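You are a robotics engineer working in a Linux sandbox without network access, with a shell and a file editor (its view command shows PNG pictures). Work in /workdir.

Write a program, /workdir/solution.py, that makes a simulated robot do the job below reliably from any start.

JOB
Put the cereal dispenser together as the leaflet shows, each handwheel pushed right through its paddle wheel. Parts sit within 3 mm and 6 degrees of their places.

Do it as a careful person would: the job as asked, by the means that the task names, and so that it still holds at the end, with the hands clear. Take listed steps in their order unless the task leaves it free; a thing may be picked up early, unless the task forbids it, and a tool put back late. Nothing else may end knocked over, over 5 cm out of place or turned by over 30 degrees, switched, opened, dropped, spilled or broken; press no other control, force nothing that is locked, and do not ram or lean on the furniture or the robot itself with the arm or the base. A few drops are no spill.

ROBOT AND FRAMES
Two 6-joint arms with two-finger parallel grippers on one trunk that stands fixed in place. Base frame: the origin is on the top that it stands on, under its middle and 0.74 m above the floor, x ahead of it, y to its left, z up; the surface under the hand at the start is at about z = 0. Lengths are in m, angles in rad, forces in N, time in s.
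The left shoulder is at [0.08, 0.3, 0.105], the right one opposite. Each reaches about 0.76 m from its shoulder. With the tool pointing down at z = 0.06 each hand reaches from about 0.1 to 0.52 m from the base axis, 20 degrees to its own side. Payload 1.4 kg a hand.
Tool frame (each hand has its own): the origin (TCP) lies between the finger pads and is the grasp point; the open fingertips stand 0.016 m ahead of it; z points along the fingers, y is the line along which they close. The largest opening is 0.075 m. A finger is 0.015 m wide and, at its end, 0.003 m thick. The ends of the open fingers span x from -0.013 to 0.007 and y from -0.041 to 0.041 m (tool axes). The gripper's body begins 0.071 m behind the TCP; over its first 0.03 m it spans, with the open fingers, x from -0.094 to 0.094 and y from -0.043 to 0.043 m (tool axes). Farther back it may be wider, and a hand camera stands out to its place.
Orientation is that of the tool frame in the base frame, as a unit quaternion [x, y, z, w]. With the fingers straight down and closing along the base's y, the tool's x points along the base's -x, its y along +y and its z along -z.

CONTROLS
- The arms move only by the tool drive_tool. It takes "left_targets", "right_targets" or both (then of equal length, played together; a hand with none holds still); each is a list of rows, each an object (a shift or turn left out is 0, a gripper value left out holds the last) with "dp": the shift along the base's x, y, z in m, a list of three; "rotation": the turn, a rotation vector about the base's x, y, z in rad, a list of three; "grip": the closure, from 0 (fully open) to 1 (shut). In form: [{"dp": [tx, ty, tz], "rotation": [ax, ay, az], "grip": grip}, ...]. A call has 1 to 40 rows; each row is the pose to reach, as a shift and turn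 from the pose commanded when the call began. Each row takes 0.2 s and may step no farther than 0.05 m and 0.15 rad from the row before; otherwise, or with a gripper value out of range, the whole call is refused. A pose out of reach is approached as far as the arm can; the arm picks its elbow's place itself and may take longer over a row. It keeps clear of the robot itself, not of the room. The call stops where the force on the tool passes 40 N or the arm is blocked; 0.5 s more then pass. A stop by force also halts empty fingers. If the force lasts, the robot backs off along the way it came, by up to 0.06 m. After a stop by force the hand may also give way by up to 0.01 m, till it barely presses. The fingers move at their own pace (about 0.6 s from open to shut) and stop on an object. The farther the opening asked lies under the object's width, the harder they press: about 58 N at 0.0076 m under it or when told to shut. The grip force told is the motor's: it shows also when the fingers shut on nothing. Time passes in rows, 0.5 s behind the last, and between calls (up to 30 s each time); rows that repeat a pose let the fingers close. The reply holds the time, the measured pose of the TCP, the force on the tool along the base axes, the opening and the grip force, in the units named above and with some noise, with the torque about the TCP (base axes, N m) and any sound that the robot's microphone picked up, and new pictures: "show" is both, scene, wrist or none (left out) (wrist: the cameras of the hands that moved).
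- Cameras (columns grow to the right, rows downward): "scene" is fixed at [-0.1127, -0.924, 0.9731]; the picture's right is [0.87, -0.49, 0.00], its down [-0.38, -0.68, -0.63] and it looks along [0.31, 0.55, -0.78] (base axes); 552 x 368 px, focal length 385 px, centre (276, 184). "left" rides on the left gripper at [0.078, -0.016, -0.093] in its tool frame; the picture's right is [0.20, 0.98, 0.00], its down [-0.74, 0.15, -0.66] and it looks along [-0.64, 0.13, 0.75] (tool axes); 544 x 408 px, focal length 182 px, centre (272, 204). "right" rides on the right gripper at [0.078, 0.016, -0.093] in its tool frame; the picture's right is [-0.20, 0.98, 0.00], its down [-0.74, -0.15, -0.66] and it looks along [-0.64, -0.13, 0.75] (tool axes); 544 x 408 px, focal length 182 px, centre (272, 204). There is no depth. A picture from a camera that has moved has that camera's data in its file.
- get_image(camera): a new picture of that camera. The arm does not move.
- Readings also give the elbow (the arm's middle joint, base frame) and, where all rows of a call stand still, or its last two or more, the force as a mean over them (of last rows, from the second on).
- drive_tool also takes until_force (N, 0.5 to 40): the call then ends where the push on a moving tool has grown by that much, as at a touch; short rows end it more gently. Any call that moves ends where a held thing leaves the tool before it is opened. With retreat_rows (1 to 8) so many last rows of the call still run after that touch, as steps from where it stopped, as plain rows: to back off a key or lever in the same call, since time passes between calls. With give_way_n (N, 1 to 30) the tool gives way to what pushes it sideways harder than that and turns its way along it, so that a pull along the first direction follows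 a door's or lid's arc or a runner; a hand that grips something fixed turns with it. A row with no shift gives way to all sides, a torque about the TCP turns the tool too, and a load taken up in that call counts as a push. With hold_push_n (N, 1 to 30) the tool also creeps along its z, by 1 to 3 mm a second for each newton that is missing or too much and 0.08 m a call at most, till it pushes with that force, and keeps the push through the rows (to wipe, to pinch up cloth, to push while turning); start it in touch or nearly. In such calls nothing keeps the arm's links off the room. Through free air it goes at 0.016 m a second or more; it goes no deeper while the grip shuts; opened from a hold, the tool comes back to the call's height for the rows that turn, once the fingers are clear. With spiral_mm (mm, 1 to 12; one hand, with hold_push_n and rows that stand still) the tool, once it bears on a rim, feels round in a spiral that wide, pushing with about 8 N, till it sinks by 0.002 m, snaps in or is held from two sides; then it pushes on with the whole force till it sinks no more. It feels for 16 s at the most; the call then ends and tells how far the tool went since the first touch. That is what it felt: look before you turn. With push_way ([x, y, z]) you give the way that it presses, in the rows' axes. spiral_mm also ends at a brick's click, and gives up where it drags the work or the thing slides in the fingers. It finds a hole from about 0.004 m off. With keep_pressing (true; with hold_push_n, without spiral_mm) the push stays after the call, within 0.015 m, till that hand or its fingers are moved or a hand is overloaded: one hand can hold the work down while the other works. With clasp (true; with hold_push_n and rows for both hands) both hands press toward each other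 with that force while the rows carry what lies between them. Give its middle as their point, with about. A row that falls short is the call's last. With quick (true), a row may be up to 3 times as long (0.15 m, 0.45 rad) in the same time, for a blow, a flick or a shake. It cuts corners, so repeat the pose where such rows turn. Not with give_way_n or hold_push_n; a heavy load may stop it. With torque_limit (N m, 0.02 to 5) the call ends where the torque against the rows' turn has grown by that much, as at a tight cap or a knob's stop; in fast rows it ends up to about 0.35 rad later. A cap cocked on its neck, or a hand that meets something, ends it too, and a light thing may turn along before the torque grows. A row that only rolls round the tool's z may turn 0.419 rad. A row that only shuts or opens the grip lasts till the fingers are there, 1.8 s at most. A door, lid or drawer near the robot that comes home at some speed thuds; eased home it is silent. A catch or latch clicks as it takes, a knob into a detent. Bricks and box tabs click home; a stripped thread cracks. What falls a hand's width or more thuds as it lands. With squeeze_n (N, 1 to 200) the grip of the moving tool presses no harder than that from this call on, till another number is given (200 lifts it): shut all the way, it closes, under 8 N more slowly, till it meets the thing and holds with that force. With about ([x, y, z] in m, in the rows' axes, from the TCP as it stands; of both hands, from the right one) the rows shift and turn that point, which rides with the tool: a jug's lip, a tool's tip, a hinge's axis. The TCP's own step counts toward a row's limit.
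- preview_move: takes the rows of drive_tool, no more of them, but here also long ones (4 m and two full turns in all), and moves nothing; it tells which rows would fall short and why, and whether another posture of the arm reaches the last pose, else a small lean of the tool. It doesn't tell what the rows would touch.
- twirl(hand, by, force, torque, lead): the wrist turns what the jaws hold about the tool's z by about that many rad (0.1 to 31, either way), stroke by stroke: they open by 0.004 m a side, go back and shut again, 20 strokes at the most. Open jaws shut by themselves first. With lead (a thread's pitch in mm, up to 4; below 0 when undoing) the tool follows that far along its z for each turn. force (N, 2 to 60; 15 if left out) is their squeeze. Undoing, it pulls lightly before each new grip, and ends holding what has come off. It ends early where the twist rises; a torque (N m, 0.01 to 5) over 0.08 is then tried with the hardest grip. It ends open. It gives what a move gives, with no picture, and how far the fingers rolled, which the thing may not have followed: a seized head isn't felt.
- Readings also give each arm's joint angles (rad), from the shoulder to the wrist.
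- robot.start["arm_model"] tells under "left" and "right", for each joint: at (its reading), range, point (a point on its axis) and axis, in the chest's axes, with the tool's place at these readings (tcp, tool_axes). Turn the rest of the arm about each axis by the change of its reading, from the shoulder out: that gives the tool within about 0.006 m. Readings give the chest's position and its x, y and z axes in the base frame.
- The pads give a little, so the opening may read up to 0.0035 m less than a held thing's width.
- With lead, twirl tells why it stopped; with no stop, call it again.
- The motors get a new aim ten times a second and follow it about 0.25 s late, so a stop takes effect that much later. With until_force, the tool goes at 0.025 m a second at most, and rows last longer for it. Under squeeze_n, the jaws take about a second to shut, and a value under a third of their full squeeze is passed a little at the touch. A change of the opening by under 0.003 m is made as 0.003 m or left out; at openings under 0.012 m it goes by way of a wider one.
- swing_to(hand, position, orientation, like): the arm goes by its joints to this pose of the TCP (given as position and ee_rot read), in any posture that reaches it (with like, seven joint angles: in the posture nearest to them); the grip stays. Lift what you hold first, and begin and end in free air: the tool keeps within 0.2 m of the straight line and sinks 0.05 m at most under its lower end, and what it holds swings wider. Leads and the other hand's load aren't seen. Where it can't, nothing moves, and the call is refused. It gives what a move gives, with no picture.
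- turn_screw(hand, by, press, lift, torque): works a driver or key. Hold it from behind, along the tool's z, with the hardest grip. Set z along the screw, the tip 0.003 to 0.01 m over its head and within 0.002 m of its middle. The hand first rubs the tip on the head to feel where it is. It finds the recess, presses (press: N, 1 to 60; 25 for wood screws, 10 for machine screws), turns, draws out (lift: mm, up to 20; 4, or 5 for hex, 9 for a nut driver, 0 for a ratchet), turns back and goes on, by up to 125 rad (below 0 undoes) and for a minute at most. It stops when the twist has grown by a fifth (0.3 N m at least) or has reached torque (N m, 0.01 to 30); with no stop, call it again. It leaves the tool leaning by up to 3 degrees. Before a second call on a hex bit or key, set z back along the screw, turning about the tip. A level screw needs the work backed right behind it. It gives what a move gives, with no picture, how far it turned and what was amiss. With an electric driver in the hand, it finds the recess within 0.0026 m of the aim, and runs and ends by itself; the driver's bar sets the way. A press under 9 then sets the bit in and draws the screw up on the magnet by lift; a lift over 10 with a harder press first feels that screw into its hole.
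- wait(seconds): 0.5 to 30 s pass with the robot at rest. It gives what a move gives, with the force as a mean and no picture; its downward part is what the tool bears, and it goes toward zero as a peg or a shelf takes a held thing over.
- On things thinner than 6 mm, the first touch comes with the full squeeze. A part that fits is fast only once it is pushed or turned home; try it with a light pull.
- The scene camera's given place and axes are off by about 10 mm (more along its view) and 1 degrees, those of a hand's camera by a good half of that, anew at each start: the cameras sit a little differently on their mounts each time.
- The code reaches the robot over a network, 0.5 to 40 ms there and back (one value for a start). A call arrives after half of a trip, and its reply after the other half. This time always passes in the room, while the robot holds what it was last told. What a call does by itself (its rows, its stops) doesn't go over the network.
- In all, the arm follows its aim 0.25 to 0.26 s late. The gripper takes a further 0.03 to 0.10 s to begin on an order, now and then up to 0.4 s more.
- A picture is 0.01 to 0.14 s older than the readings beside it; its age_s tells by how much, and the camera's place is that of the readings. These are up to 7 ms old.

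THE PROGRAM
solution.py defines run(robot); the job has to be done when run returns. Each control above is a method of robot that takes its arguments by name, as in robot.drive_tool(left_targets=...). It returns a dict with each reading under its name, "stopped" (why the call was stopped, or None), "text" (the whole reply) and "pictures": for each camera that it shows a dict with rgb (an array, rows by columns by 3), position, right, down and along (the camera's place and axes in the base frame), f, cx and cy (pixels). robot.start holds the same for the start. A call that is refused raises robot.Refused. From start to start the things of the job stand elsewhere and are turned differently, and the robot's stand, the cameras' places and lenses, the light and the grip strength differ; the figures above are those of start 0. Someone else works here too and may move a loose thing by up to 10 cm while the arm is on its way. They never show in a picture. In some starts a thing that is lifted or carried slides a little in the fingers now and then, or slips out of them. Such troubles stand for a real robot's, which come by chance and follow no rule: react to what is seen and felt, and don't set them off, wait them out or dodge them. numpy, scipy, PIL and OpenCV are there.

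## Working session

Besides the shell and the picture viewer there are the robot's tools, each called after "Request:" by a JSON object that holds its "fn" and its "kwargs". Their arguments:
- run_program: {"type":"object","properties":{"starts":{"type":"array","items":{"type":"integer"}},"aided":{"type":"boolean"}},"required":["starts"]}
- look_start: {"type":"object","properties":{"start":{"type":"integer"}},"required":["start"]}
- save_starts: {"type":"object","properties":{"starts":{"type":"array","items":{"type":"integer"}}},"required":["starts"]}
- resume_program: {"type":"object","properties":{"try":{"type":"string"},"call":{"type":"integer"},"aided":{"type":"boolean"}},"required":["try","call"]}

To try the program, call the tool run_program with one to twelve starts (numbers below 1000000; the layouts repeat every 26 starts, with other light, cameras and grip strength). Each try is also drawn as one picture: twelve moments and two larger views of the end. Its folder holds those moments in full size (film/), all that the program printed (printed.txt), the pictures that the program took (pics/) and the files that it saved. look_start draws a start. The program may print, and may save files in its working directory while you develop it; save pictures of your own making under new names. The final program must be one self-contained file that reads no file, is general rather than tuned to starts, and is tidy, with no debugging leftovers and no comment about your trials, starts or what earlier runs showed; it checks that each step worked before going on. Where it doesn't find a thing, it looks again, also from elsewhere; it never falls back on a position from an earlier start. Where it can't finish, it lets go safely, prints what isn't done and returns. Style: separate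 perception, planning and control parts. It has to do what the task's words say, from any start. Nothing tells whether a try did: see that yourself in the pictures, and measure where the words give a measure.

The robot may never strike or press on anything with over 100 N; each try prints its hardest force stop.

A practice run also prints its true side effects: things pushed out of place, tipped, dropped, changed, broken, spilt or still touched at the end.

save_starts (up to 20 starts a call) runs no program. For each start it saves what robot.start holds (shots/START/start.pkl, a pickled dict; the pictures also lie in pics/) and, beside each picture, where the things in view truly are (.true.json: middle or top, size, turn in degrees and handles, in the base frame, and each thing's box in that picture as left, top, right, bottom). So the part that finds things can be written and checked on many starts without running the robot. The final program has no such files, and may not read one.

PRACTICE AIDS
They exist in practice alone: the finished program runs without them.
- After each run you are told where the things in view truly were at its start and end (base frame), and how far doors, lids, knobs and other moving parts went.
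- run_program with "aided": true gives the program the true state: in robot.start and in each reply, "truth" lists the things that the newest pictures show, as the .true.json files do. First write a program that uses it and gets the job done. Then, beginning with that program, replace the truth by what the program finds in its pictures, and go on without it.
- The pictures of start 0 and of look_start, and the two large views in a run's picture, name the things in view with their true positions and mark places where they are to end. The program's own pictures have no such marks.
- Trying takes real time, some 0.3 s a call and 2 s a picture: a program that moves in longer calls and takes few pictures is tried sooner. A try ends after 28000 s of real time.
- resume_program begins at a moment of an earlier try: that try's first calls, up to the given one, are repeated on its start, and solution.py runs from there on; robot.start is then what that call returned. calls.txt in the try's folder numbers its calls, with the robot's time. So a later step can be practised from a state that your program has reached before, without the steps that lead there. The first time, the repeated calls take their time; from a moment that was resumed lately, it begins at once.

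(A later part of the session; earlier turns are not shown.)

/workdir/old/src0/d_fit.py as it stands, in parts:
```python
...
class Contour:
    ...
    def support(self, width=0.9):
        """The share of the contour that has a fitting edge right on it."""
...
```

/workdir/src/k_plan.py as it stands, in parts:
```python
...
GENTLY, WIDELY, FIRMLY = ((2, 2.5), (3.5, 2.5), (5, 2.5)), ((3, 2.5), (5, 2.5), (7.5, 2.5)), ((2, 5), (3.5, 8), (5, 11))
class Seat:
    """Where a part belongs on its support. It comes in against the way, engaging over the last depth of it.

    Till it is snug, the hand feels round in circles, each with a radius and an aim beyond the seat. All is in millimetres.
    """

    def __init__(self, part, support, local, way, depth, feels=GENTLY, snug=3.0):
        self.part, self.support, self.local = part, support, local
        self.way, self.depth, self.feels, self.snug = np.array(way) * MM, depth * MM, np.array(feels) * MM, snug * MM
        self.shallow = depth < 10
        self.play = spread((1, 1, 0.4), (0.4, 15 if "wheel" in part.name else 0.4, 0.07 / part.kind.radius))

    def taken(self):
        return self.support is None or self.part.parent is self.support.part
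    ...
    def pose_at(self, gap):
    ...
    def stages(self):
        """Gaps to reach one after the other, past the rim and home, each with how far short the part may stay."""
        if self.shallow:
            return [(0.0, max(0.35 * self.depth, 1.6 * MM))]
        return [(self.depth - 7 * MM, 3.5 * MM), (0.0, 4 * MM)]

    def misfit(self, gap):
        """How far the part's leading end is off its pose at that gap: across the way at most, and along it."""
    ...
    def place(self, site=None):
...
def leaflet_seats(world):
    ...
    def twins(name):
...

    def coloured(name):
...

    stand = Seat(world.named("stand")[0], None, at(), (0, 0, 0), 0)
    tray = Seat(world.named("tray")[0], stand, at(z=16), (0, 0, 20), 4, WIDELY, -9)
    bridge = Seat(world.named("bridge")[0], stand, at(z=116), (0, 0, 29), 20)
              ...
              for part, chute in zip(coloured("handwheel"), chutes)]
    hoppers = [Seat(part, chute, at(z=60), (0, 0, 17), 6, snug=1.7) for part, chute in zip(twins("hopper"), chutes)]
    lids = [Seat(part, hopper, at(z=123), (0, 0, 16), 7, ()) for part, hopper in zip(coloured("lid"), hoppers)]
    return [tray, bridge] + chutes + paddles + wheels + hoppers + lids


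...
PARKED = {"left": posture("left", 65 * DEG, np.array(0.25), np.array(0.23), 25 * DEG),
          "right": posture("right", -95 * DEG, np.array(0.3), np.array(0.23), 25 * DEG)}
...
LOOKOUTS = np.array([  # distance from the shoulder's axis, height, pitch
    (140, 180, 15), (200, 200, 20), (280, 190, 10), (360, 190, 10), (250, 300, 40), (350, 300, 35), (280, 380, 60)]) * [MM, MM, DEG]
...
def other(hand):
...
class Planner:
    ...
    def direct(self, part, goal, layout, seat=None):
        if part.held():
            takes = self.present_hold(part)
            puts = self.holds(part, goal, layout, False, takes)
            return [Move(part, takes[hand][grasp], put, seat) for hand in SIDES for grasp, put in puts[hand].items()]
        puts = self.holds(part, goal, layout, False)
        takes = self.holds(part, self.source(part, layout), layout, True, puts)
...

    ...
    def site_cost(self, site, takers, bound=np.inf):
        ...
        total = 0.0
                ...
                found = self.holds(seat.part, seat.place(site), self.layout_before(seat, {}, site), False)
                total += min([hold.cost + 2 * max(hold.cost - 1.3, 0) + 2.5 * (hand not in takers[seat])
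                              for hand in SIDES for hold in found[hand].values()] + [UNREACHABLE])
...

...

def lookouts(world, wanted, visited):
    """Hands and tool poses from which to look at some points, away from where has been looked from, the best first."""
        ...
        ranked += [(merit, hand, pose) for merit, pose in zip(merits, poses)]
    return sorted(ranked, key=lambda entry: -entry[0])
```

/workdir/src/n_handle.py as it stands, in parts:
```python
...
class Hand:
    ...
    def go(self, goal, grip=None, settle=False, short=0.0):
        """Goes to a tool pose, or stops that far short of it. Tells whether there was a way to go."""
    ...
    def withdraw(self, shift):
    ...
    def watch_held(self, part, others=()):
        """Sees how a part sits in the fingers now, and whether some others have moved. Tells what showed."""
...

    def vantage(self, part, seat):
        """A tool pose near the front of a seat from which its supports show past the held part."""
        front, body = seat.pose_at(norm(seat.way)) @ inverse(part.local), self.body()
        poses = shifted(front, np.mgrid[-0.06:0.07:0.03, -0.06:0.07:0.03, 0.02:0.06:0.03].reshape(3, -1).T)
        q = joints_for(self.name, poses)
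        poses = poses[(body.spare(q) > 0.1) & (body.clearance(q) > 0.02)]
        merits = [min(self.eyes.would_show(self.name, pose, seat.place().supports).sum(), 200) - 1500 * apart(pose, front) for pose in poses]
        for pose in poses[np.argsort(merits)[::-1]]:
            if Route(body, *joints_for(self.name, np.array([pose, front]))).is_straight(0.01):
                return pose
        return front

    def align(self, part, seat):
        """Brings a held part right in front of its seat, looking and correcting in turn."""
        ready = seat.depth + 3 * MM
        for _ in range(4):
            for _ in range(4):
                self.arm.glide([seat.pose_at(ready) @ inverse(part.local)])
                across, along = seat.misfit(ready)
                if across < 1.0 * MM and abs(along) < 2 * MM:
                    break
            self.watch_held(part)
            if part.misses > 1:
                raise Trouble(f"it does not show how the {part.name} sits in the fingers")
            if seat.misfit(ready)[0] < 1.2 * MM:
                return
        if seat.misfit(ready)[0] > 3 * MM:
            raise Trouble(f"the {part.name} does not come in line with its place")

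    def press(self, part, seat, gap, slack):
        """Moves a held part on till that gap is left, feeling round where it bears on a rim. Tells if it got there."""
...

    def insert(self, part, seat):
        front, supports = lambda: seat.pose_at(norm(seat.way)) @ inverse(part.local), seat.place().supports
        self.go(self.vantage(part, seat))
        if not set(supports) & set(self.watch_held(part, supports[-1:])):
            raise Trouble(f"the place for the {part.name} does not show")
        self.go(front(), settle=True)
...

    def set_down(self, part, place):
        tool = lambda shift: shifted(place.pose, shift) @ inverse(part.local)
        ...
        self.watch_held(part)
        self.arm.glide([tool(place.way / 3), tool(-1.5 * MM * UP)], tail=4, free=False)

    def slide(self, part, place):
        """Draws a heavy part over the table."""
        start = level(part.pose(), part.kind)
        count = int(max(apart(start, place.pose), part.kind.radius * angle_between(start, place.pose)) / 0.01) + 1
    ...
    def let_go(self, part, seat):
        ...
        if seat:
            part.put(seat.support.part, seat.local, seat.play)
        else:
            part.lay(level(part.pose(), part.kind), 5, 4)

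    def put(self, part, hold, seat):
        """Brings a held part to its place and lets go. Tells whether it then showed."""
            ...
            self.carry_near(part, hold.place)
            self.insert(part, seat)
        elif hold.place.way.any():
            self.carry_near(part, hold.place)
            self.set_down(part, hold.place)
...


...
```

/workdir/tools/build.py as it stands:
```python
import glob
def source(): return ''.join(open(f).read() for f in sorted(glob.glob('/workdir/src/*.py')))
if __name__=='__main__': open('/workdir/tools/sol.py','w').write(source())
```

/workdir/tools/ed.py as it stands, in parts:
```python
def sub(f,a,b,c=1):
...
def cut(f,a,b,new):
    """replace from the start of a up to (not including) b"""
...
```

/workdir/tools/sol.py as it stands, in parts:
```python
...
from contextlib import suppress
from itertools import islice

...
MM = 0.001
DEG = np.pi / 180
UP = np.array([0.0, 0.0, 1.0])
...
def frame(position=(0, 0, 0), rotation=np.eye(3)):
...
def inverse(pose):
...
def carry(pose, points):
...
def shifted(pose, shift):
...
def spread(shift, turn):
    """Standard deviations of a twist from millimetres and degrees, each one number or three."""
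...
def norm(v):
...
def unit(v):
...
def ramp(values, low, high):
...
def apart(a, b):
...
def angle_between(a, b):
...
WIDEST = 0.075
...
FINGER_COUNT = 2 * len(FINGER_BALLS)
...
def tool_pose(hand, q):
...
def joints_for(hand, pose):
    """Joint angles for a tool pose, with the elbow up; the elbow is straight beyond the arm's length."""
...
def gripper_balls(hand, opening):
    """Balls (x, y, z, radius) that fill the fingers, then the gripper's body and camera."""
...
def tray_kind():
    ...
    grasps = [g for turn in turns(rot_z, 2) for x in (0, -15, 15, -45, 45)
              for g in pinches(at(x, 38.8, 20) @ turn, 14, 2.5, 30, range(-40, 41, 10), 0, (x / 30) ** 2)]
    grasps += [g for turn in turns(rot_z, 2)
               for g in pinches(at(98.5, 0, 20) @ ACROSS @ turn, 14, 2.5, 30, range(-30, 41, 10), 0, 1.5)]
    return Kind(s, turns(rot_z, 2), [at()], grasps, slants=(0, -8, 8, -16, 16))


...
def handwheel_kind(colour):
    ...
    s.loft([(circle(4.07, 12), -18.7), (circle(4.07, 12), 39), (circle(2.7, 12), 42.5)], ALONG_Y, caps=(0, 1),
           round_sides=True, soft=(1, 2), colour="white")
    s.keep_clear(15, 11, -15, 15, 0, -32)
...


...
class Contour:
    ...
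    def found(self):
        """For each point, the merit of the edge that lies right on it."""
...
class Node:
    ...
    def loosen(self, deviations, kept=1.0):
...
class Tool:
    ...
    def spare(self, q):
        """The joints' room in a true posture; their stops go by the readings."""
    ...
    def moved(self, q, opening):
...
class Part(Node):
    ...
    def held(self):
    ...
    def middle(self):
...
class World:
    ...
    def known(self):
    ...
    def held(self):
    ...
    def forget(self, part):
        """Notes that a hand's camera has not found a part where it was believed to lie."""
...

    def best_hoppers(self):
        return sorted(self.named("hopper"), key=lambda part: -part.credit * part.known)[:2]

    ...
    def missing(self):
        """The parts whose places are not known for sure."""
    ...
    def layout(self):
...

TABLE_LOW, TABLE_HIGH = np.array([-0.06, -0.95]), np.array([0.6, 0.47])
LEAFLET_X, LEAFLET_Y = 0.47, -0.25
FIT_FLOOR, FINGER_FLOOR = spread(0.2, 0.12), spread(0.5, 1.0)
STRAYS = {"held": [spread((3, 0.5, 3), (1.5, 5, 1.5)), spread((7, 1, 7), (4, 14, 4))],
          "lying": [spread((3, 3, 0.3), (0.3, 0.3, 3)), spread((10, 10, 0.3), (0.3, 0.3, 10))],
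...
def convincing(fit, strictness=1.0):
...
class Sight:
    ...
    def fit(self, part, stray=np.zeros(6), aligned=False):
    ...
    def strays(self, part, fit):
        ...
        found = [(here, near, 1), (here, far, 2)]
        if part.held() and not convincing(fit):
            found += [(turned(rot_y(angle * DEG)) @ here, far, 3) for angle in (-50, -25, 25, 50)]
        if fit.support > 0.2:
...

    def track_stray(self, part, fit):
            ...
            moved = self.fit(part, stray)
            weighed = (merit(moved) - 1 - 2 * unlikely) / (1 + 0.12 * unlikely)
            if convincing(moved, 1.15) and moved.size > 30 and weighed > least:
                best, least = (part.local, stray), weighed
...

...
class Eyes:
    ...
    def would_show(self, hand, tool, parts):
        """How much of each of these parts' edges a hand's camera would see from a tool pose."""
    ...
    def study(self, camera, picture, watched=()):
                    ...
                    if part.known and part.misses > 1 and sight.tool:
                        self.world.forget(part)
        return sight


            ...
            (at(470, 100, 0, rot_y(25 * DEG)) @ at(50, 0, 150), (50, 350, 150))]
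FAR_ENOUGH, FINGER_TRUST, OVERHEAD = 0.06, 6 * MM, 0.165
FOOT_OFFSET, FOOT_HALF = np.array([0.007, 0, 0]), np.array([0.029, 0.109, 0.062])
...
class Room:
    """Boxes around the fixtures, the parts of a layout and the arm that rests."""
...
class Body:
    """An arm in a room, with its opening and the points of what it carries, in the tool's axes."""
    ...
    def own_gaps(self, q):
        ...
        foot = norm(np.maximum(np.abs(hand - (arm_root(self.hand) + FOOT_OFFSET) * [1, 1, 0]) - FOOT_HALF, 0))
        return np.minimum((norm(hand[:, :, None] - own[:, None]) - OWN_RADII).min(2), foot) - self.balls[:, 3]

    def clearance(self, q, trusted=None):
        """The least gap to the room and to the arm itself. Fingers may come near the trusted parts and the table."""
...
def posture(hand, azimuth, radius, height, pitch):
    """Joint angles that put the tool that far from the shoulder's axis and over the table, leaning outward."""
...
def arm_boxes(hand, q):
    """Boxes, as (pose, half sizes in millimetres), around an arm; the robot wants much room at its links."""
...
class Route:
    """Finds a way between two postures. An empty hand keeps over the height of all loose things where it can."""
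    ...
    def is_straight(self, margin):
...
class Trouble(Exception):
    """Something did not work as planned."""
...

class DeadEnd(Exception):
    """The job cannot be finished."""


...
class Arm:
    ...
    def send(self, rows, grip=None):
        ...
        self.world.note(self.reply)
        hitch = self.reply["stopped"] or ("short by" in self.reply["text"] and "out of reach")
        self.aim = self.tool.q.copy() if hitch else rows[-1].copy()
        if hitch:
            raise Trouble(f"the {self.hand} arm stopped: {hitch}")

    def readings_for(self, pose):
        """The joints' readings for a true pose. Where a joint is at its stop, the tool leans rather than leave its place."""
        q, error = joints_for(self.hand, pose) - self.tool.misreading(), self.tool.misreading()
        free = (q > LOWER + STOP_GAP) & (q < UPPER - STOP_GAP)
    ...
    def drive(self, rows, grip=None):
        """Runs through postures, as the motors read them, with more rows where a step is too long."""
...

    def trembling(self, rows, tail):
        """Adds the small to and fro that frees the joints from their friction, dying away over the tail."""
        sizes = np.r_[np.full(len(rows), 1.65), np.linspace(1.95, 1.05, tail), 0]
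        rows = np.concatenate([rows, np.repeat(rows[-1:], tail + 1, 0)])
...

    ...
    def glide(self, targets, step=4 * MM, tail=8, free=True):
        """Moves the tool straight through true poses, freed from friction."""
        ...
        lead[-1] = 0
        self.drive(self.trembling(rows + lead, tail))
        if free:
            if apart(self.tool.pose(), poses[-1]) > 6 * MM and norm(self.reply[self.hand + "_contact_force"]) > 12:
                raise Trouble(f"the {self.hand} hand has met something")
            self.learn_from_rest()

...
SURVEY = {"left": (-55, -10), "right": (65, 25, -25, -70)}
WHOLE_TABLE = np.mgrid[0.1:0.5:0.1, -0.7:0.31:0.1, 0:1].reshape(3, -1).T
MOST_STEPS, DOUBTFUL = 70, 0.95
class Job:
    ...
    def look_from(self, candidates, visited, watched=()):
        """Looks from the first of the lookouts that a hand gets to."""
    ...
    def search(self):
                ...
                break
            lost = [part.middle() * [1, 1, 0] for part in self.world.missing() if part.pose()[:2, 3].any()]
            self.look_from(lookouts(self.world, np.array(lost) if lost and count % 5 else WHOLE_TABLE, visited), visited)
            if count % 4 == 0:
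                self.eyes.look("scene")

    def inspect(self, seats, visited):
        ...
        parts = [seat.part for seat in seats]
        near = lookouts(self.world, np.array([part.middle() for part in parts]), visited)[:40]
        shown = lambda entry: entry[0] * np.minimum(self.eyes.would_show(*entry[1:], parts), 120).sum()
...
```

```bash
cd /workdir && rm -rf old/src030 && cp -r src old/src030 && cat tools/ed.py && cat > /tmp/e.py <<'E'
exec(open('/workdir/tools/ed.py').read())
# perception
sub('g_sight','np.array([-0.06, -0.95]), np.array([0.6, 0.47])','np.array([-0.06, -0.92]), np.array([0.6, 0.41])')
sub('g_sight','''{"held": [spread((3, 0.5, 3), (1.5, 5, 1.5)), spread((7, 1, 7), (4, 14, 4))],''','''{"held": [spread((3, 0.4, 3), (0.7, 5, 0.7)), spread((7, 1, 7), (2.5, 14, 2.5))],''')
sub('g_sight','''        if part.held() and not convincing(fit):
''','''        if part.held():
            down = unit(-part.parent.pose()[2, :3] * [1, 0, 1])
            found += [(shifted(here, down * slide * MM), 0.4 * near, 1) for slide in (4, 8)]
        if part.held() and not convincing(fit):
''')
sub('g_sight','''            weighed = (merit(moved) - 1 - 2 * unlikely) / (1 + 0.12 * unlikely)
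''','''            same_size = min(fit.size / max(moved.size, 1), 1) if convincing(fit, 1.15) else 1
            weighed = (same_size * merit(moved) - 1 - 2 * unlikely) / (1 + 0.12 * unlikely)
''')
sub('g_sight','''                        self.world.forget(part)
        return sight''','''                        self.world.forget(part)
        self.world.drop_doubles()
        return sight''')
sub('f_world','''    def best_hoppers(self):''','''    def drop_doubles(self):
        """Where two alike parts are believed to lie in one place, one of them has yet to be found."""
        for pair in combinations([part for part in self.known() if part.parent is None], 2):
            if pair[0].kind is pair[1].kind and norm(pair[0].middle() - pair[1].middle()) < 0.6 * pair[0].kind.radius:
                min(pair, key=lambda part: part.credit).known = False

    def best_hoppers(self):''')
sub('a_math','import islice','import combinations, islice')
sub('d_parts','soft=(1, 2), colour="white")','soft=(1, 2), colour="steel")')
sub('d_parts','@ turn, 14, 2.5, 30, range(-40','@ turn, 12.5, 2.5, 30, range(-40')
sub('d_parts','@ turn, 14, 2.5, 30, range(-30','@ turn, 12.5, 2.5, 30, range(-30')
# planning
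sub('j_room','foot) - self.balls[:, 3]\n','foot) - self.balls[:, 3] - TREMOR_ROOM\n')
sub('j_room','FAR_ENOUGH, FINGER_TRUST, OVERHEAD = 0.06, 6 * MM, 0.165','FAR_ENOUGH, FINGER_TRUST, TREMOR_ROOM, OVERHEAD = 0.06, 6 * MM, 3 * MM, 0.165')
sub('k_plan','2 * max(hold.cost - 1.3, 0)','6 * max(hold.cost - 1.2, 0)')
sub('k_plan','''circles, each with a radius and an aim beyond the seat. All is in millimetres.
''','''circles, each with a radius and an aim beyond the seat.
    It lets go if no more than the slack is left. All is in millimetres.
''')
sub('k_plan','feels=GENTLY, snug=3.0):','feels=GENTLY, snug=3.0, slack=4.0):')
sub('k_plan','''        self.way, self.depth, self.feels, self.snug = np.array(way) * MM, depth * MM, np.array(feels) * MM, snug * MM
''','''        self.way, self.depth, self.feels, self.snug, self.slack = (np.array(size) * MM for size in (way, depth, feels, snug, slack))
''')
sub('k_plan','''        if self.shallow:
            return [(0.0, max(0.35 * self.depth, 1.6 * MM))]
        return [(self.depth - 7 * MM, 3.5 * MM), (0.0, 4 * MM)]
''','''        return [(self.depth - 7 * MM, 3.5 * MM), (0.0, self.slack)][self.shallow:]

    def off_centre(self):
        """How far the play of the parts under it has shifted the seat sideways."""
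        return (self.pose() - self.pose(self.place().supports[-1].pose()))[:3, 3] * [1, 1, 0]
''')
sub('k_plan','4, WIDELY, -9)','4, WIDELY, -9, 4.5)')
sub('k_plan','6, snug=1.7)','6, GENTLY, 1.7, 2.1)')
sub('k_plan','7, ()) for','7, (), slack=2.5) for')
cut('k_plan','def lookouts(world','    return sorted(ranked, key=lambda entry: -entry[0])','''def showing(world, hand, poses, points):
    """How well, from 0 to 1, each of some points shows to a hand's camera past the open fingers, from each tool pose."""
    mount, balls = world.cameras[hand].local, gripper_balls(hand, WIDEST)[:FINGER_COUNT + 11]
    seen, centres = carry(inverse(poses @ mount), points), carry(inverse(mount), balls[:, :3])
    hidden = np.any(unit(seen) @ unit(centres).T > np.cos((balls[:, 3] + 6 * MM) / norm(centres)), -1)
    return ramp(unit(seen)[..., 2], 0.6, 0.85) * np.minimum(0.25 / norm(seen), 1) * ~hidden


def lookouts(world, points, weights, visited):
    """Hands and tool poses from which to look at weighted points, the best first; what has been looked at counts less."""
    ranked = []
    for hand, pose in visited:
        weights = weights * (1 - 0.8 * showing(world, hand, pose, points))
    for hand, tool in world.tools.items():
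        body = Body(tool, Room(world.layout(), arm_boxes(other(hand), PARKED[other(hand)])), WIDEST)
        q = np.concatenate([posture(hand, azimuth * DEG, *LOOKOUTS.T) for azimuth in range(-110, 111, 15)])
        q = np.concatenate([q + [0, 0, 0, 0, lean, roll] for lean, roll in ((0, 0), (0, -1.2), (0, 1.2), (-0.5, 0), (0.5, 0))])
        poses = tool_pose(hand, q[(tool.spare(q) > 0.1) & (body.clearance(q) > 0.03)])
        merits = showing(world, hand, poses, points) ** 2 @ weights
        for earlier_hand, earlier in visited:
            merits *= ramp(apart(poses @ world.cameras[hand].local, earlier @ world.cameras[earlier_hand].local), -0.02, 0.2)
        ranked += [(merit, hand, pose) for merit, pose in zip(merits, poses)]
''')
sub('p_job','np.mgrid[0.1:0.5:0.1, -0.7:0.31:0.1, 0:1].reshape(3, -1).T','np.mgrid[0.08:0.5:0.05, -0.85:0.36:0.05, 0.02:1].reshape(3, -1).T')
sub('p_job','''            lost = [part.middle() * [1, 1, 0] for part in self.world.missing() if part.pose()[:2, 3].any()]
            self.look_from(lookouts(self.world, np.array(lost) if lost and count % 5 else WHOLE_TABLE, visited), visited)
''','''            nearness = [np.exp(-(norm((WHOLE_TABLE - part.middle())[:, :2]) / (0.06 if part.known else 0.12)) ** 2)
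                        for part in self.world.missing() if part.pose()[:2, 3].any()]
            odds = sum(near / (near.sum() + 0.1) for near in nearness) + np.full(len(WHOLE_TABLE), 0.25 / len(WHOLE_TABLE))
            self.look_from(lookouts(self.world, WHOLE_TABLE, odds, visited), visited)
''')
sub('p_job','for part in parts]), visited)[:40]','for part in parts]), np.ones(len(parts)), visited)[:40]')
# control
sub('m_control','''class DeadEnd(Exception):''','''class Cramped(Trouble):
    """A row came too near the robot itself, or a joint's stop."""


class DeadEnd(Exception):''')
sub('m_control','''        hitch = self.reply["stopped"] or ("short by" in self.reply["text"] and "out of reach")
        self.aim = self.tool.q.copy() if hitch else rows[-1].copy()
        if hitch:
            raise Trouble(f"the {self.hand} arm stopped: {hitch}")
''','''        self.aim = self.tool.q.copy()
        if self.reply["stopped"]:
            raise Trouble(f"the {self.hand} arm {self.reply['stopped']}")
        if "short by" in self.reply["text"]:
            raise Cramped(f"the {self.hand} arm does not reach there")
        self.aim = rows[-1].copy()
''')
sub('m_control','def trembling(self, rows, tail):','def trembling(self, rows, tail, strength=1.0):')
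sub('m_control','sizes = np.r_[np.full','sizes = strength * np.r_[np.full')
sub('m_control','''        self.drive(self.trembling(rows + lead, tail))
        if free:''','''        try:
            self.drive(self.trembling(rows + lead, tail))
        except Cramped:
            self.drive(self.trembling(rows[np.argmin(norm(rows - self.aim)):], tail, 0.45))
        if free:''')
cut('n_handle','    def vantage(self','    def press(self','''    def vantage(self, part, seat):
        """A tool pose near the front of a seat from which its supports show past the held part, and whether they will."""
        front, body = seat.pose_at(norm(seat.way)) @ inverse(part.local), self.body()
        draws = np.random.default_rng(0).uniform(-1, 1, (2, 120, 3))
        tilts = Rotation.from_rotvec(draws[0] * np.linspace(-0.3, 0.55, 120).clip(0)[:, None]).as_matrix()
        poses = frame(front[:3, 3] + draws[1] * [0.065, 0.065, 0.02] + 0.035 * UP, tilts @ front[:3, :3])
        q = joints_for(self.name, poses)
        poses = poses[(body.spare(q) > 0.1) & (body.clearance(q) > 0.02)]
        shown = np.array([self.eyes.would_show(self.name, pose, seat.place().supports).sum() for pose in poses])
        for k in np.argsort(1500 * apart(poses, front) + 200 * angle_between(poses, front) - 80 * np.sqrt(np.minimum(shown, 200) / 30)):
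            if Route(body, *joints_for(self.name, np.array([poses[k], front]))).is_straight(0.01):
                return poses[k], shown[k] > 60
        return front, False

    def align(self, part, seat):
        """Brings a held part right in front of its seat, looking and correcting in turn, and asking less each time."""
        ready = seat.depth + 3 * MM
        for slack in np.geomspace(1, 3.5, 14) * MM:
            self.arm.glide([seat.pose_at(ready) @ inverse(part.local)])
            across, along = seat.misfit(ready)
            if across < slack and abs(along) < 2 * slack:
                self.watch_held(part)
                if part.misses > 1:
                    raise Trouble(f"it does not show how the {part.name} sits in the fingers")
                across, along = seat.misfit(ready)
                if across < 1.2 * slack and abs(along) < 3 * slack:
                    return
        raise Trouble(f"the {part.name} does not come in line with its place")

''')
sub('n_handle','''        self.go(self.vantage(part, seat))
        if not set(supports) & set(self.watch_held(part, supports[-1:])):
''','''        vantage, in_sight = self.vantage(part, seat)
        self.go(vantage)
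        if not set(supports) & set(self.watch_held(part, supports[-1:])) and in_sight:
''')
sub('n_handle','''        self.arm.glide([tool(place.way / 3), tool(-1.5 * MM * UP)], tail=4, free=False)
''','''        self.arm.glide([tool(place.way / 3), tool(-1.5 * MM * UP)], tail=4, free=False)
        if (part.pose() - place.pose)[2, 3] > 6 * MM:
            self.withdraw(place.way)
            raise Trouble(f"the {part.name} does not come down on the table")
''')
sub('n_handle','''    def set_down(self, part, place):''','''    def centre(self, part, seat):
        """Draws the parts under a seated one back to the middle of their play."""
        if seat.shallow and norm(seat.off_centre()) > 0.8 * MM:
            self.arm.glide([shifted(seat.pose_at(-1 * MM), -seat.off_centre()) @ inverse(part.local)], tail=6, free=False)

    def set_down(self, part, place):''')
sub('n_handle','''            self.insert(part, seat)
        elif''','''            self.insert(part, seat)
            self.centre(part, seat)
        elif''')
sub('n_handle','''            part.put(seat.support.part, seat.local, seat.play)
''','''            part.put(seat.support.part, seat.local, seat.play)
            seat.support.part.loosen(spread((1, 1, 0), (0, 0, 0.3)))
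''')
E
python3 /tmp/e.py && python3 tools/build.py && grep -n "def lookouts" -A22 src/k_plan.py | tail -4; grep -n "def press" -B3 -A3 src/n_handle.py
```

```text
def sub(f,a,b,c=1):
    f='/workdir/src/'+f+'.py' if '/' not in f else f
    s=open(f).read(); assert a in s,(f,a); open(f,'w').write(s.replace(a,b,c))
def cut(f,a,b,new):
    """replace from the start of a up to (not including) b"""
    f='/workdir/src/'+f+'.py'; s=open(f).read(); i=s.index(a); j=s.index(b,i+1) if b else len(s); open(f,'w').write(s[:i]+new+s[j:])
439-        for earlier_hand, earlier in visited:
440-            merits *= ramp(apart(poses @ world.cameras[hand].local, earlier @ world.cameras[earlier_hand].local), -0.02, 0.2)
441-        ranked += [(merit, hand, pose) for merit, pose in zip(merits, poses)]
442-    return sorted(ranked, key=lambda entry: -entry[0])
154-                    return
155-        raise Trouble(f"the {part.name} does not come in line with its place")
156-
157:    def press(self, part, seat, gap, slack):
158-        """Moves a held part on till that gap is left, feeling round where it bears on a rim. Tells if it got there."""
159-        target = lambda beyond: seat.pose_at(gap or -beyond) @ inverse(part.local)
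160-        self.arm.glide([target(PRESS)], step=2 * MM, tail=5, free=False)
```

```bash
cd /workdir && ls && wc -l src/* && cat solution.py && cat tools/dev.py
```

```text
old
pics
runs
shots
solution.py
src
start0
tools
view
   128 src/a_math.py
    99 src/b_shape.py
   103 src/c_arm.py
   186 src/d_parts.py
   293 src/e_fit.py
   223 src/f_world.py
   288 src/g_sight.py
   180 src/j_room.py
   442 src/k_plan.py
   163 src/m_control.py
   236 src/n_handle.py
   172 src/p_job.py
  2513 total
exec(open('/workdir/tools/dev.py').read())
def run(robot): dev_run(robot)
"""Dev harness: exec'd by solution.py. Logs calls, pictures and checkpoints."""
import os
os.environ['OMP_NUM_THREADS']='1'; os.environ['OPENBLAS_NUM_THREADS']='1'
import sys,pickle,time,json,io,types,copy
sys.path.insert(0,'/workdir/tools')
exec(open('/workdir/tools/dbg.py').read())
import sol
class Rec:
    def __init__(s,robot,n=0): s.r=robot; s.n=n; s.start=robot.start; s.Refused=robot.Refused; s.truth={}; s.T=None; s.t=0; s.last=None
    def __getattr__(s,k):
        if k.startswith('__'): raise AttributeError(k)
        f=getattr(s.r,k)
        def g(**kw):
            r=f(**kw); s.n+=1; s.t=r.get('t',s.t); s.last=r
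            if r.get('truth') and r.get('pictures'): s.T=r['truth']
            if k=='drive_tool':
                with open('moves.pkl','ab') as o: pickle.dump((s.n,kw,{a:b for a,b in r.items() if a not in('pictures','truth')}),o)
                if r['stopped'] or 'short' in r['text'] or 'sound' in r['text'].lower(): log('  TEXT',r['stopped'],' | '.join([l for l in r['text'].split('\n') if not l.startswith(('left_','right_','chest','t:','truth','left joints','right joints'))][:3]))
            return r
        return g
REC=None
Part.sightings=Part.credit=Part.holes_seen=Part.times_moved=0; Part.fallen=False; Part.grasp=None; Grasp.margins=1.0
def log(*a):
    with open('log.txt','a') as o: print('%3d %5.0f'%(REC.n,REC.t),*a,file=o)
class P(pickle.Pickler):
    def persistent_id(s,o):
        if isinstance(o,Rec): return 'robot'
        if isinstance(o,Kind): return 'kind:'+KN[id(o)]
KN={}
KINDS={}
def kinds():
    if not KINDS:
        KINDS.update({'stand':stand_kind(),'tray':tray_kind(),'bridge':bridge_kind(),'chute':chute_kind(),'paddle wheel':paddle_kind(),'hopper':hopper_kind()})
        for c in('orange','green'): KINDS[c+' handwheel']=handwheel_kind(c); KINDS[c+' lid']=lid_kind(c)
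    return KINDS
class U(pickle.Unpickler):
    def persistent_load(s,p): return REC if p=='robot' else kinds()[p[5:]]
def dumps(o,world):
    KN.update({id(p.kind):p.name for p in world.parts}); b=io.BytesIO(); P(b).dump(o); return b.getvalue()
def loads(b):
    o=U(io.BytesIO(b)).load()
    if isinstance(o,tuple): o[0].__dict__.setdefault('bare_spots',[])
    if isinstance(o,Job):
        o.world.__dict__.setdefault('setbacks',[])
        if hasattr(o,'arms'):
            o.hands={}
            for n,a in o.__dict__.pop('arms').items():
                h=o.hands[n]=Hand.__new__(Hand); h.__dict__.update(world=o.world,eyes=o.eyes,name=n,arm=a,tool=a.tool,gripped=None); a.__dict__.setdefault('vigour',np.ones(6))
        if o.planner:
            o.world.__dict__.setdefault('bare_spots',[])
            for a,b in zip(o.planner.seats,leaflet_seats(o.world)): a.__dict__.update({k:v for k,v in b.__dict__.items() if k not in("part","support")})
    return o
def checkpoint(job,tag=''):
    for h in job.hands.values(): h.arm.reply={k:v for k,v in h.arm.reply.items() if k!='pictures'}
    v=job.eyes.views; job.eyes.views={}
    open('cp_%d.pkl'%REC.n,'wb').write(dumps(job,job.world)); log('CHECKPOINT',tag); job.eyes.views=v
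def short(p): return ''.join(w[:2] for w in p.name.split())
def true_of(p,W):
    T=getattr(REC,'T',None)
    if not T: return None
    REC.truth.update({t['name']:t for t in T if 'stand' in t['name']}); st=REC.truth.get('dispenser stand'); c=[t for t in T if TN.get(t['name'])==p.name]
    if not c or not st: return None
    S=frame((*st['centre'][:2],0),rot_z(st['yaw']*DEG)); m=carry(inverse(W.named('stand')[0].pose()),p.middle())
    t=min(c,key=lambda t:norm(carry(inverse(S),np.array(t['centre']))-m))
    return carry(inverse(S),np.array(t['centre'])),t,st,m
def truth(p,W):
    r=true_of(p,W)
    if r is None: return ''
    x,t,st,m=r
    return 'T %s yaw %d tilt %d z %s bel %s st %s'%((x/MM).round(1),t['yaw']-st['yaw'],t['tilt'],t['foot_top_z'],((m-x)/MM).round(0),st['centre'][:2])
def wrap(cls,name,after=None,before=None):
    f=getattr(cls,name)
    def g(self,*a,**k):
        if before: before(self,*a,**k)
        r=f(self,*a,**k)
        if after: after(self,r,*a,**k)
        return r
    setattr(cls,name,g)
class Enough(Exception): pass
sol.print=lambda *a,**k: None if str(a[0]).startswith('Trying') else print(*a,**k)
def hook(steps):
    study=Eyes.study
    def study2(self,camera,picture,watched=()):
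        T=getattr(REC,'T',None) if REC.n else REC.start.get('truth')
        with open('look_%d_%s.pkl'%(REC.n,camera),'wb') as o: o.write(dumps((self.world,camera,{**picture,'rgb':cv2.imencode('.png',picture['rgb'])[1]},list(watched),T),self.world))
        t=time.time(); tried={}; fol=Sight.follow; known=set(self.world.known())
        def fol2(s,part,w):
            f=fol(s,part,w); tried[part]=f; return f
        Sight.follow=fol2
        try: s=study(self,camera,picture,watched)
        finally: Sight.follow=fol
        out=''
        for p in self.world.parts:
            f=s.fits.get(p) or tried.get(p)
            if f is not None and (p in watched or f is not tried.get(p) or (p not in s.fits and p.misses)):
                out+=' %s%s %.2f/%d'%('!' if p not in s.fits else '+' if f is not tried.get(p) else '',short(p),f.support,f.size)
            if self.robot is not None and self.world.rests and (p in known)!=p.known: log('FOUND' if p.known else 'LOST',p.name,camera,(p.middle()/MM).round(),truth(p,self.world))
        log(' look',camera,out)
        return s
    Eyes.study=study2
    def gl(self,r,targets,*a,**k):
        e=offset(targets[-1],self.tool.pose()); R=targets[-1][:3,:3]
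        log('  glide err',(R@e[:3]/MM).round(1),(R@e[3:]/DEG).round(1),'F',self.reply[self.hand+'_contact_force'])
    wrap(Arm,'glide',gl); wrap(Arm,'haul',gl)
    wrap(Arm,'grip',lambda self,r,o:log('  grip %.0f -> %.1f'%(o/MM,self.tool.opening/MM)))
    wrap(Seat,'misfit',lambda self,r,gap:log('   misfit@%.0f %.1f %.1f'%(gap/MM,r[0]/MM,r[1]/MM),(offset(self.pose_at(gap),self.part.pose())/spread(1,1)).round(1)))
    wrap(Arm,'circle',lambda self,r,t,a,rad:log('  circle',rad,'F',self.reply[self.hand+'_contact_force']))
    wrap(Job,'verify',None,lambda self,seat,shown:log('  verify',short(seat.part),shown,'%.2f'%seat.fault()))
    def done(self,r,m):
        p=m.part; log('  DONE',p.name,(offset(m.seat.local,p.local)/spread(1,1)).round(1) if m.seat and p.parent else '',truth(p,self.world))
    def mv(self,m):
        REC.move=m; log('MOVE',m.part.name,m.take.hand,'%.1f'%m.cost,'seat' if m.seat else m.put.place.pose[:2,3],joints_for(m.take.hand,m.take.tool)/DEG//1,joints_for(m.put.hand,m.put.tool)/DEG//1,'plan %.0fs'%(time.process_time()-REC.t0))
    wrap(Job,'carry_out',done,mv)
    def st(self):
        checkpoint(self); REC.t0=time.process_time(); REC.steps=getattr(REC,'steps',0)+1 if 'steps' in REC.__dict__ else 1
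        if REC.steps>steps: raise Enough()
    wrap(Job,'step',None,st)
    def rec(self):
        m=REC.__dict__.get('move'); log('TROUBLE',sys.exc_info()[1],truth(m.part,self.world) if m else '')
    wrap(Job,'recover',None,rec)
def dev_run(robot,resume=None,steps=99):
    global REC
    hook(steps); REC=Rec(robot,resume[1] if resume else 0)
    if resume:
        job=loads(open(min(glob.glob('/workdir/runs/%s*/cp_%d.pkl'%resume),key=len),'rb').read()); Job.survey=lambda s:None
        job.eyes.views={h:View(pickle.load(open('/workdir/shots/0/start.pkl','rb'))['pictures'][h]) for h in SIDES}
    else: job=Job(REC)
    try:
        try: job.assemble(); log('FINISHED')
        except (DeadEnd,Trouble,robot.Refused) as r: log('STOPPING',r)
        job.finish(); job.eyes.look('scene')
        for s in job.planner.seats if job.planner else ():
            r=true_of(s.part,job.world)
            if r is not None:
                want=carry(s.pose(at()),s.part.kind.middle); log('END',short(s.part),((r[0]-want)/MM).round(1),'yaw',(r[1]['yaw']-r[2]['yaw']+45)%90-45,'tilt',r[1]['tilt'],'bel %.2f'%(s.fault() if s.taken() else 9))
    except Enough: pass
```

```bash
cd /workdir && cat src/p_job.py
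```

```text
# ======================================================================================
# The job: looking round, moving one part after the other, and coping with troubles
# ======================================================================================

SURVEY = {"left": (-55, -10), "right": (65, 25, -25, -70)}
WHOLE_TABLE = np.mgrid[0.08:0.5:0.05, -0.85:0.36:0.05, 0.02:1].reshape(3, -1).T
MOST_STEPS, DOUBTFUL = 70, 0.95


class Job:
    def __init__(self, robot):
        self.world = World(robot.start)
        self.eyes = Eyes(robot, self.world)
        self.hands = {name: Hand(robot, self.world, self.eyes, name) for name in SIDES}
        self.planner = None
        for camera in ("scene", "left", "right"):
            self.eyes.study(camera, robot.start["pictures"][camera])

    def survey(self):
        for hand in self.hands.values():
            hand.rise()
        for name, azimuths in SURVEY.items():
            for k, azimuth in enumerate(azimuths):
                lookout = tool_pose(name, posture(name, azimuth * DEG, np.array(0.17), np.array(0.205), 20 * DEG))
                self.hands[name].go(lookout, WIDEST * (1 - k % 2 * 0.6))
                self.hands[name].look()
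            self.hands[name].park()
        self.eyes.look("scene")
        self.search()
        self.world.drop_spares()
        self.world.rests = [(part.pose() @ at(0, 28, -7), (16, 7, 10)) for part in self.world.known() if "handwheel" in part.name]
        self.planner = Planner(self.world)

    def look_from(self, candidates, visited, watched=()):
        """Looks from the first of the lookouts that a hand gets to."""
        for _, name, pose in candidates[:3]:
            visited.append((name, pose))
            with suppress(Trouble):
                self.hands[other(name)].park()
                self.hands[name].go(pose, WIDEST)
                return self.hands[name].look(watched).fits
        return {}

    def search(self):
        """Looks from one place after another for the parts whose places are not known."""
        visited = []
        for count in range(1, 15):
            if not self.world.missing():
                break
            nearness = [np.exp(-(norm((WHOLE_TABLE - part.middle())[:, :2]) / (0.06 if part.known else 0.12)) ** 2)
                        for part in self.world.missing() if part.pose()[:2, 3].any()]
            odds = sum(near / (near.sum() + 0.1) for near in nearness) + np.full(len(WHOLE_TABLE), 0.25 / len(WHOLE_TABLE))
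            self.look_from(lookouts(self.world, WHOLE_TABLE, odds, visited), visited)
            if count % 4 == 0:
                self.eyes.look("scene")

    def inspect(self, seats, visited):
        """Looks at seated parts from where they show best. Tells which of them showed."""
        parts = [seat.part for seat in seats]
        near = lookouts(self.world, np.array([part.middle() for part in parts]), np.ones(len(parts)), visited)[:40]
        shown = lambda entry: entry[0] * np.minimum(self.eyes.would_show(*entry[1:], parts), 120).sum()
        return set(self.look_from(sorted(near, key=shown, reverse=True), visited, parts))

    def verify(self, seat, shown):
        """Looks again at a part that did not show in its seat, or seemed to be off it, and reopens the seat if it is."""
        part, visited = seat.part, []
        for _ in range(3):
            if shown and len(visited) >= (2 if seat.fault() > DOUBTFUL else seat.shallow):
                break
            shown = part in self.inspect([seat], visited)
        if not shown and part.misses > 2:
            part.lose()
            raise Change(f"the {part.name} is not in its place")
        if seat.fault() > DOUBTFUL and part.times_moved < MOST_MOVES:
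            part.unseat()
            raise Change(f"the {part.name} does not sit right")

    def carry_out(self, move):
        hand, part, hold = self.hands[move.put.hand], move.part, move.take
        self.hands[other(hand.name)].park()
        try:
            if not part.held():
                hand.take(part, move.take)
            hold = move.put
            put = move.put if part is self.planner.stand else self.planner.as_held(move)
            if put is None:
                raise Trouble(f"the {part.name} cannot be put there as it is held")
            part.relabel(put.tool @ part.local, put.place.pose)
            shown = hand.put(part, put, move.seat)
        except Change:
            raise
        except Trouble:
            self.world.setbacks.append(hold)
            raise
        part.times_moved += 1
        if move.seat:
            self.verify(move.seat, shown)

    def recover(self):
        """After a trouble, finds out whether the hands still have what they held."""
        for part in self.world.held():
            hand = self.hands[part.parent.hand]
            hand.look([part])
            hand.look([part])
            if hand.has_lost(part):
                part.lose()
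            elif part is self.planner.stand:
                with suppress(Trouble):
                    hand.let_go(part, None)
        self.eyes.look("scene")

    def last_check(self):
        """Looks over the whole dispenser, and again at each part on its outside that seems to have shifted."""
        seats, visited, shown = self.planner.seats, [], set()
        for _ in range(3):
            shown |= self.inspect([seat for seat in seats if seat.part not in shown and seat.part.name != "paddle wheel"] or seats, visited)
        for seat in seats:
            if "lid" in seat.part.name or "handwheel" in seat.part.name:
                self.verify(seat, seat.part in shown)

    def step(self):
        """Does the next thing that is to be done. Tells whether there was one."""
        if not self.world.held():
            self.search()
        if not self.planner.open_seats():
            self.last_check()
            return False
        move = self.planner.next_move()
        if move is None:
            raise DeadEnd(f"the hands find no way to put the {self.planner.open_seats()[0].part.name} in")
        self.carry_out(move)
        return True

    def assemble(self):
        self.survey()
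        for _ in range(MOST_STEPS):
            try:
                if not self.step():
                    return
            except Trouble as trouble:
                print(f"Trying again, as {trouble}.")
                self.recover()
        raise DeadEnd("too many attempts have failed")

    def finish(self):
        """Lays down what is still held, takes the hands away and tells what is not done."""
        for _ in range(3):
            for part in self.world.held():
                move = next(filter(self.planner.has_routes, self.planner.lay_down(part)), None)
                if move:
                    with suppress(Trouble):
                        self.carry_out(move)
        for hand in self.hands.values():
            with suppress(Trouble):
                hand.park()
        if self.planner is None:
            print("Not done: nothing has been put together.")
            return
        undone = [seat.part.name for seat in self.planner.seats if not seat.taken() or seat.fault() > 1]
        print(f"Not done, or not in its place: {', '.join(undone)}." if undone else "The dispenser is put together.")


def run(robot):
    job = Job(robot)
    try:
        job.assemble()
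    except (DeadEnd, Trouble) as reason:
        print(f"Stopping, as {reason}.")
    finally:
        job.finish()
```

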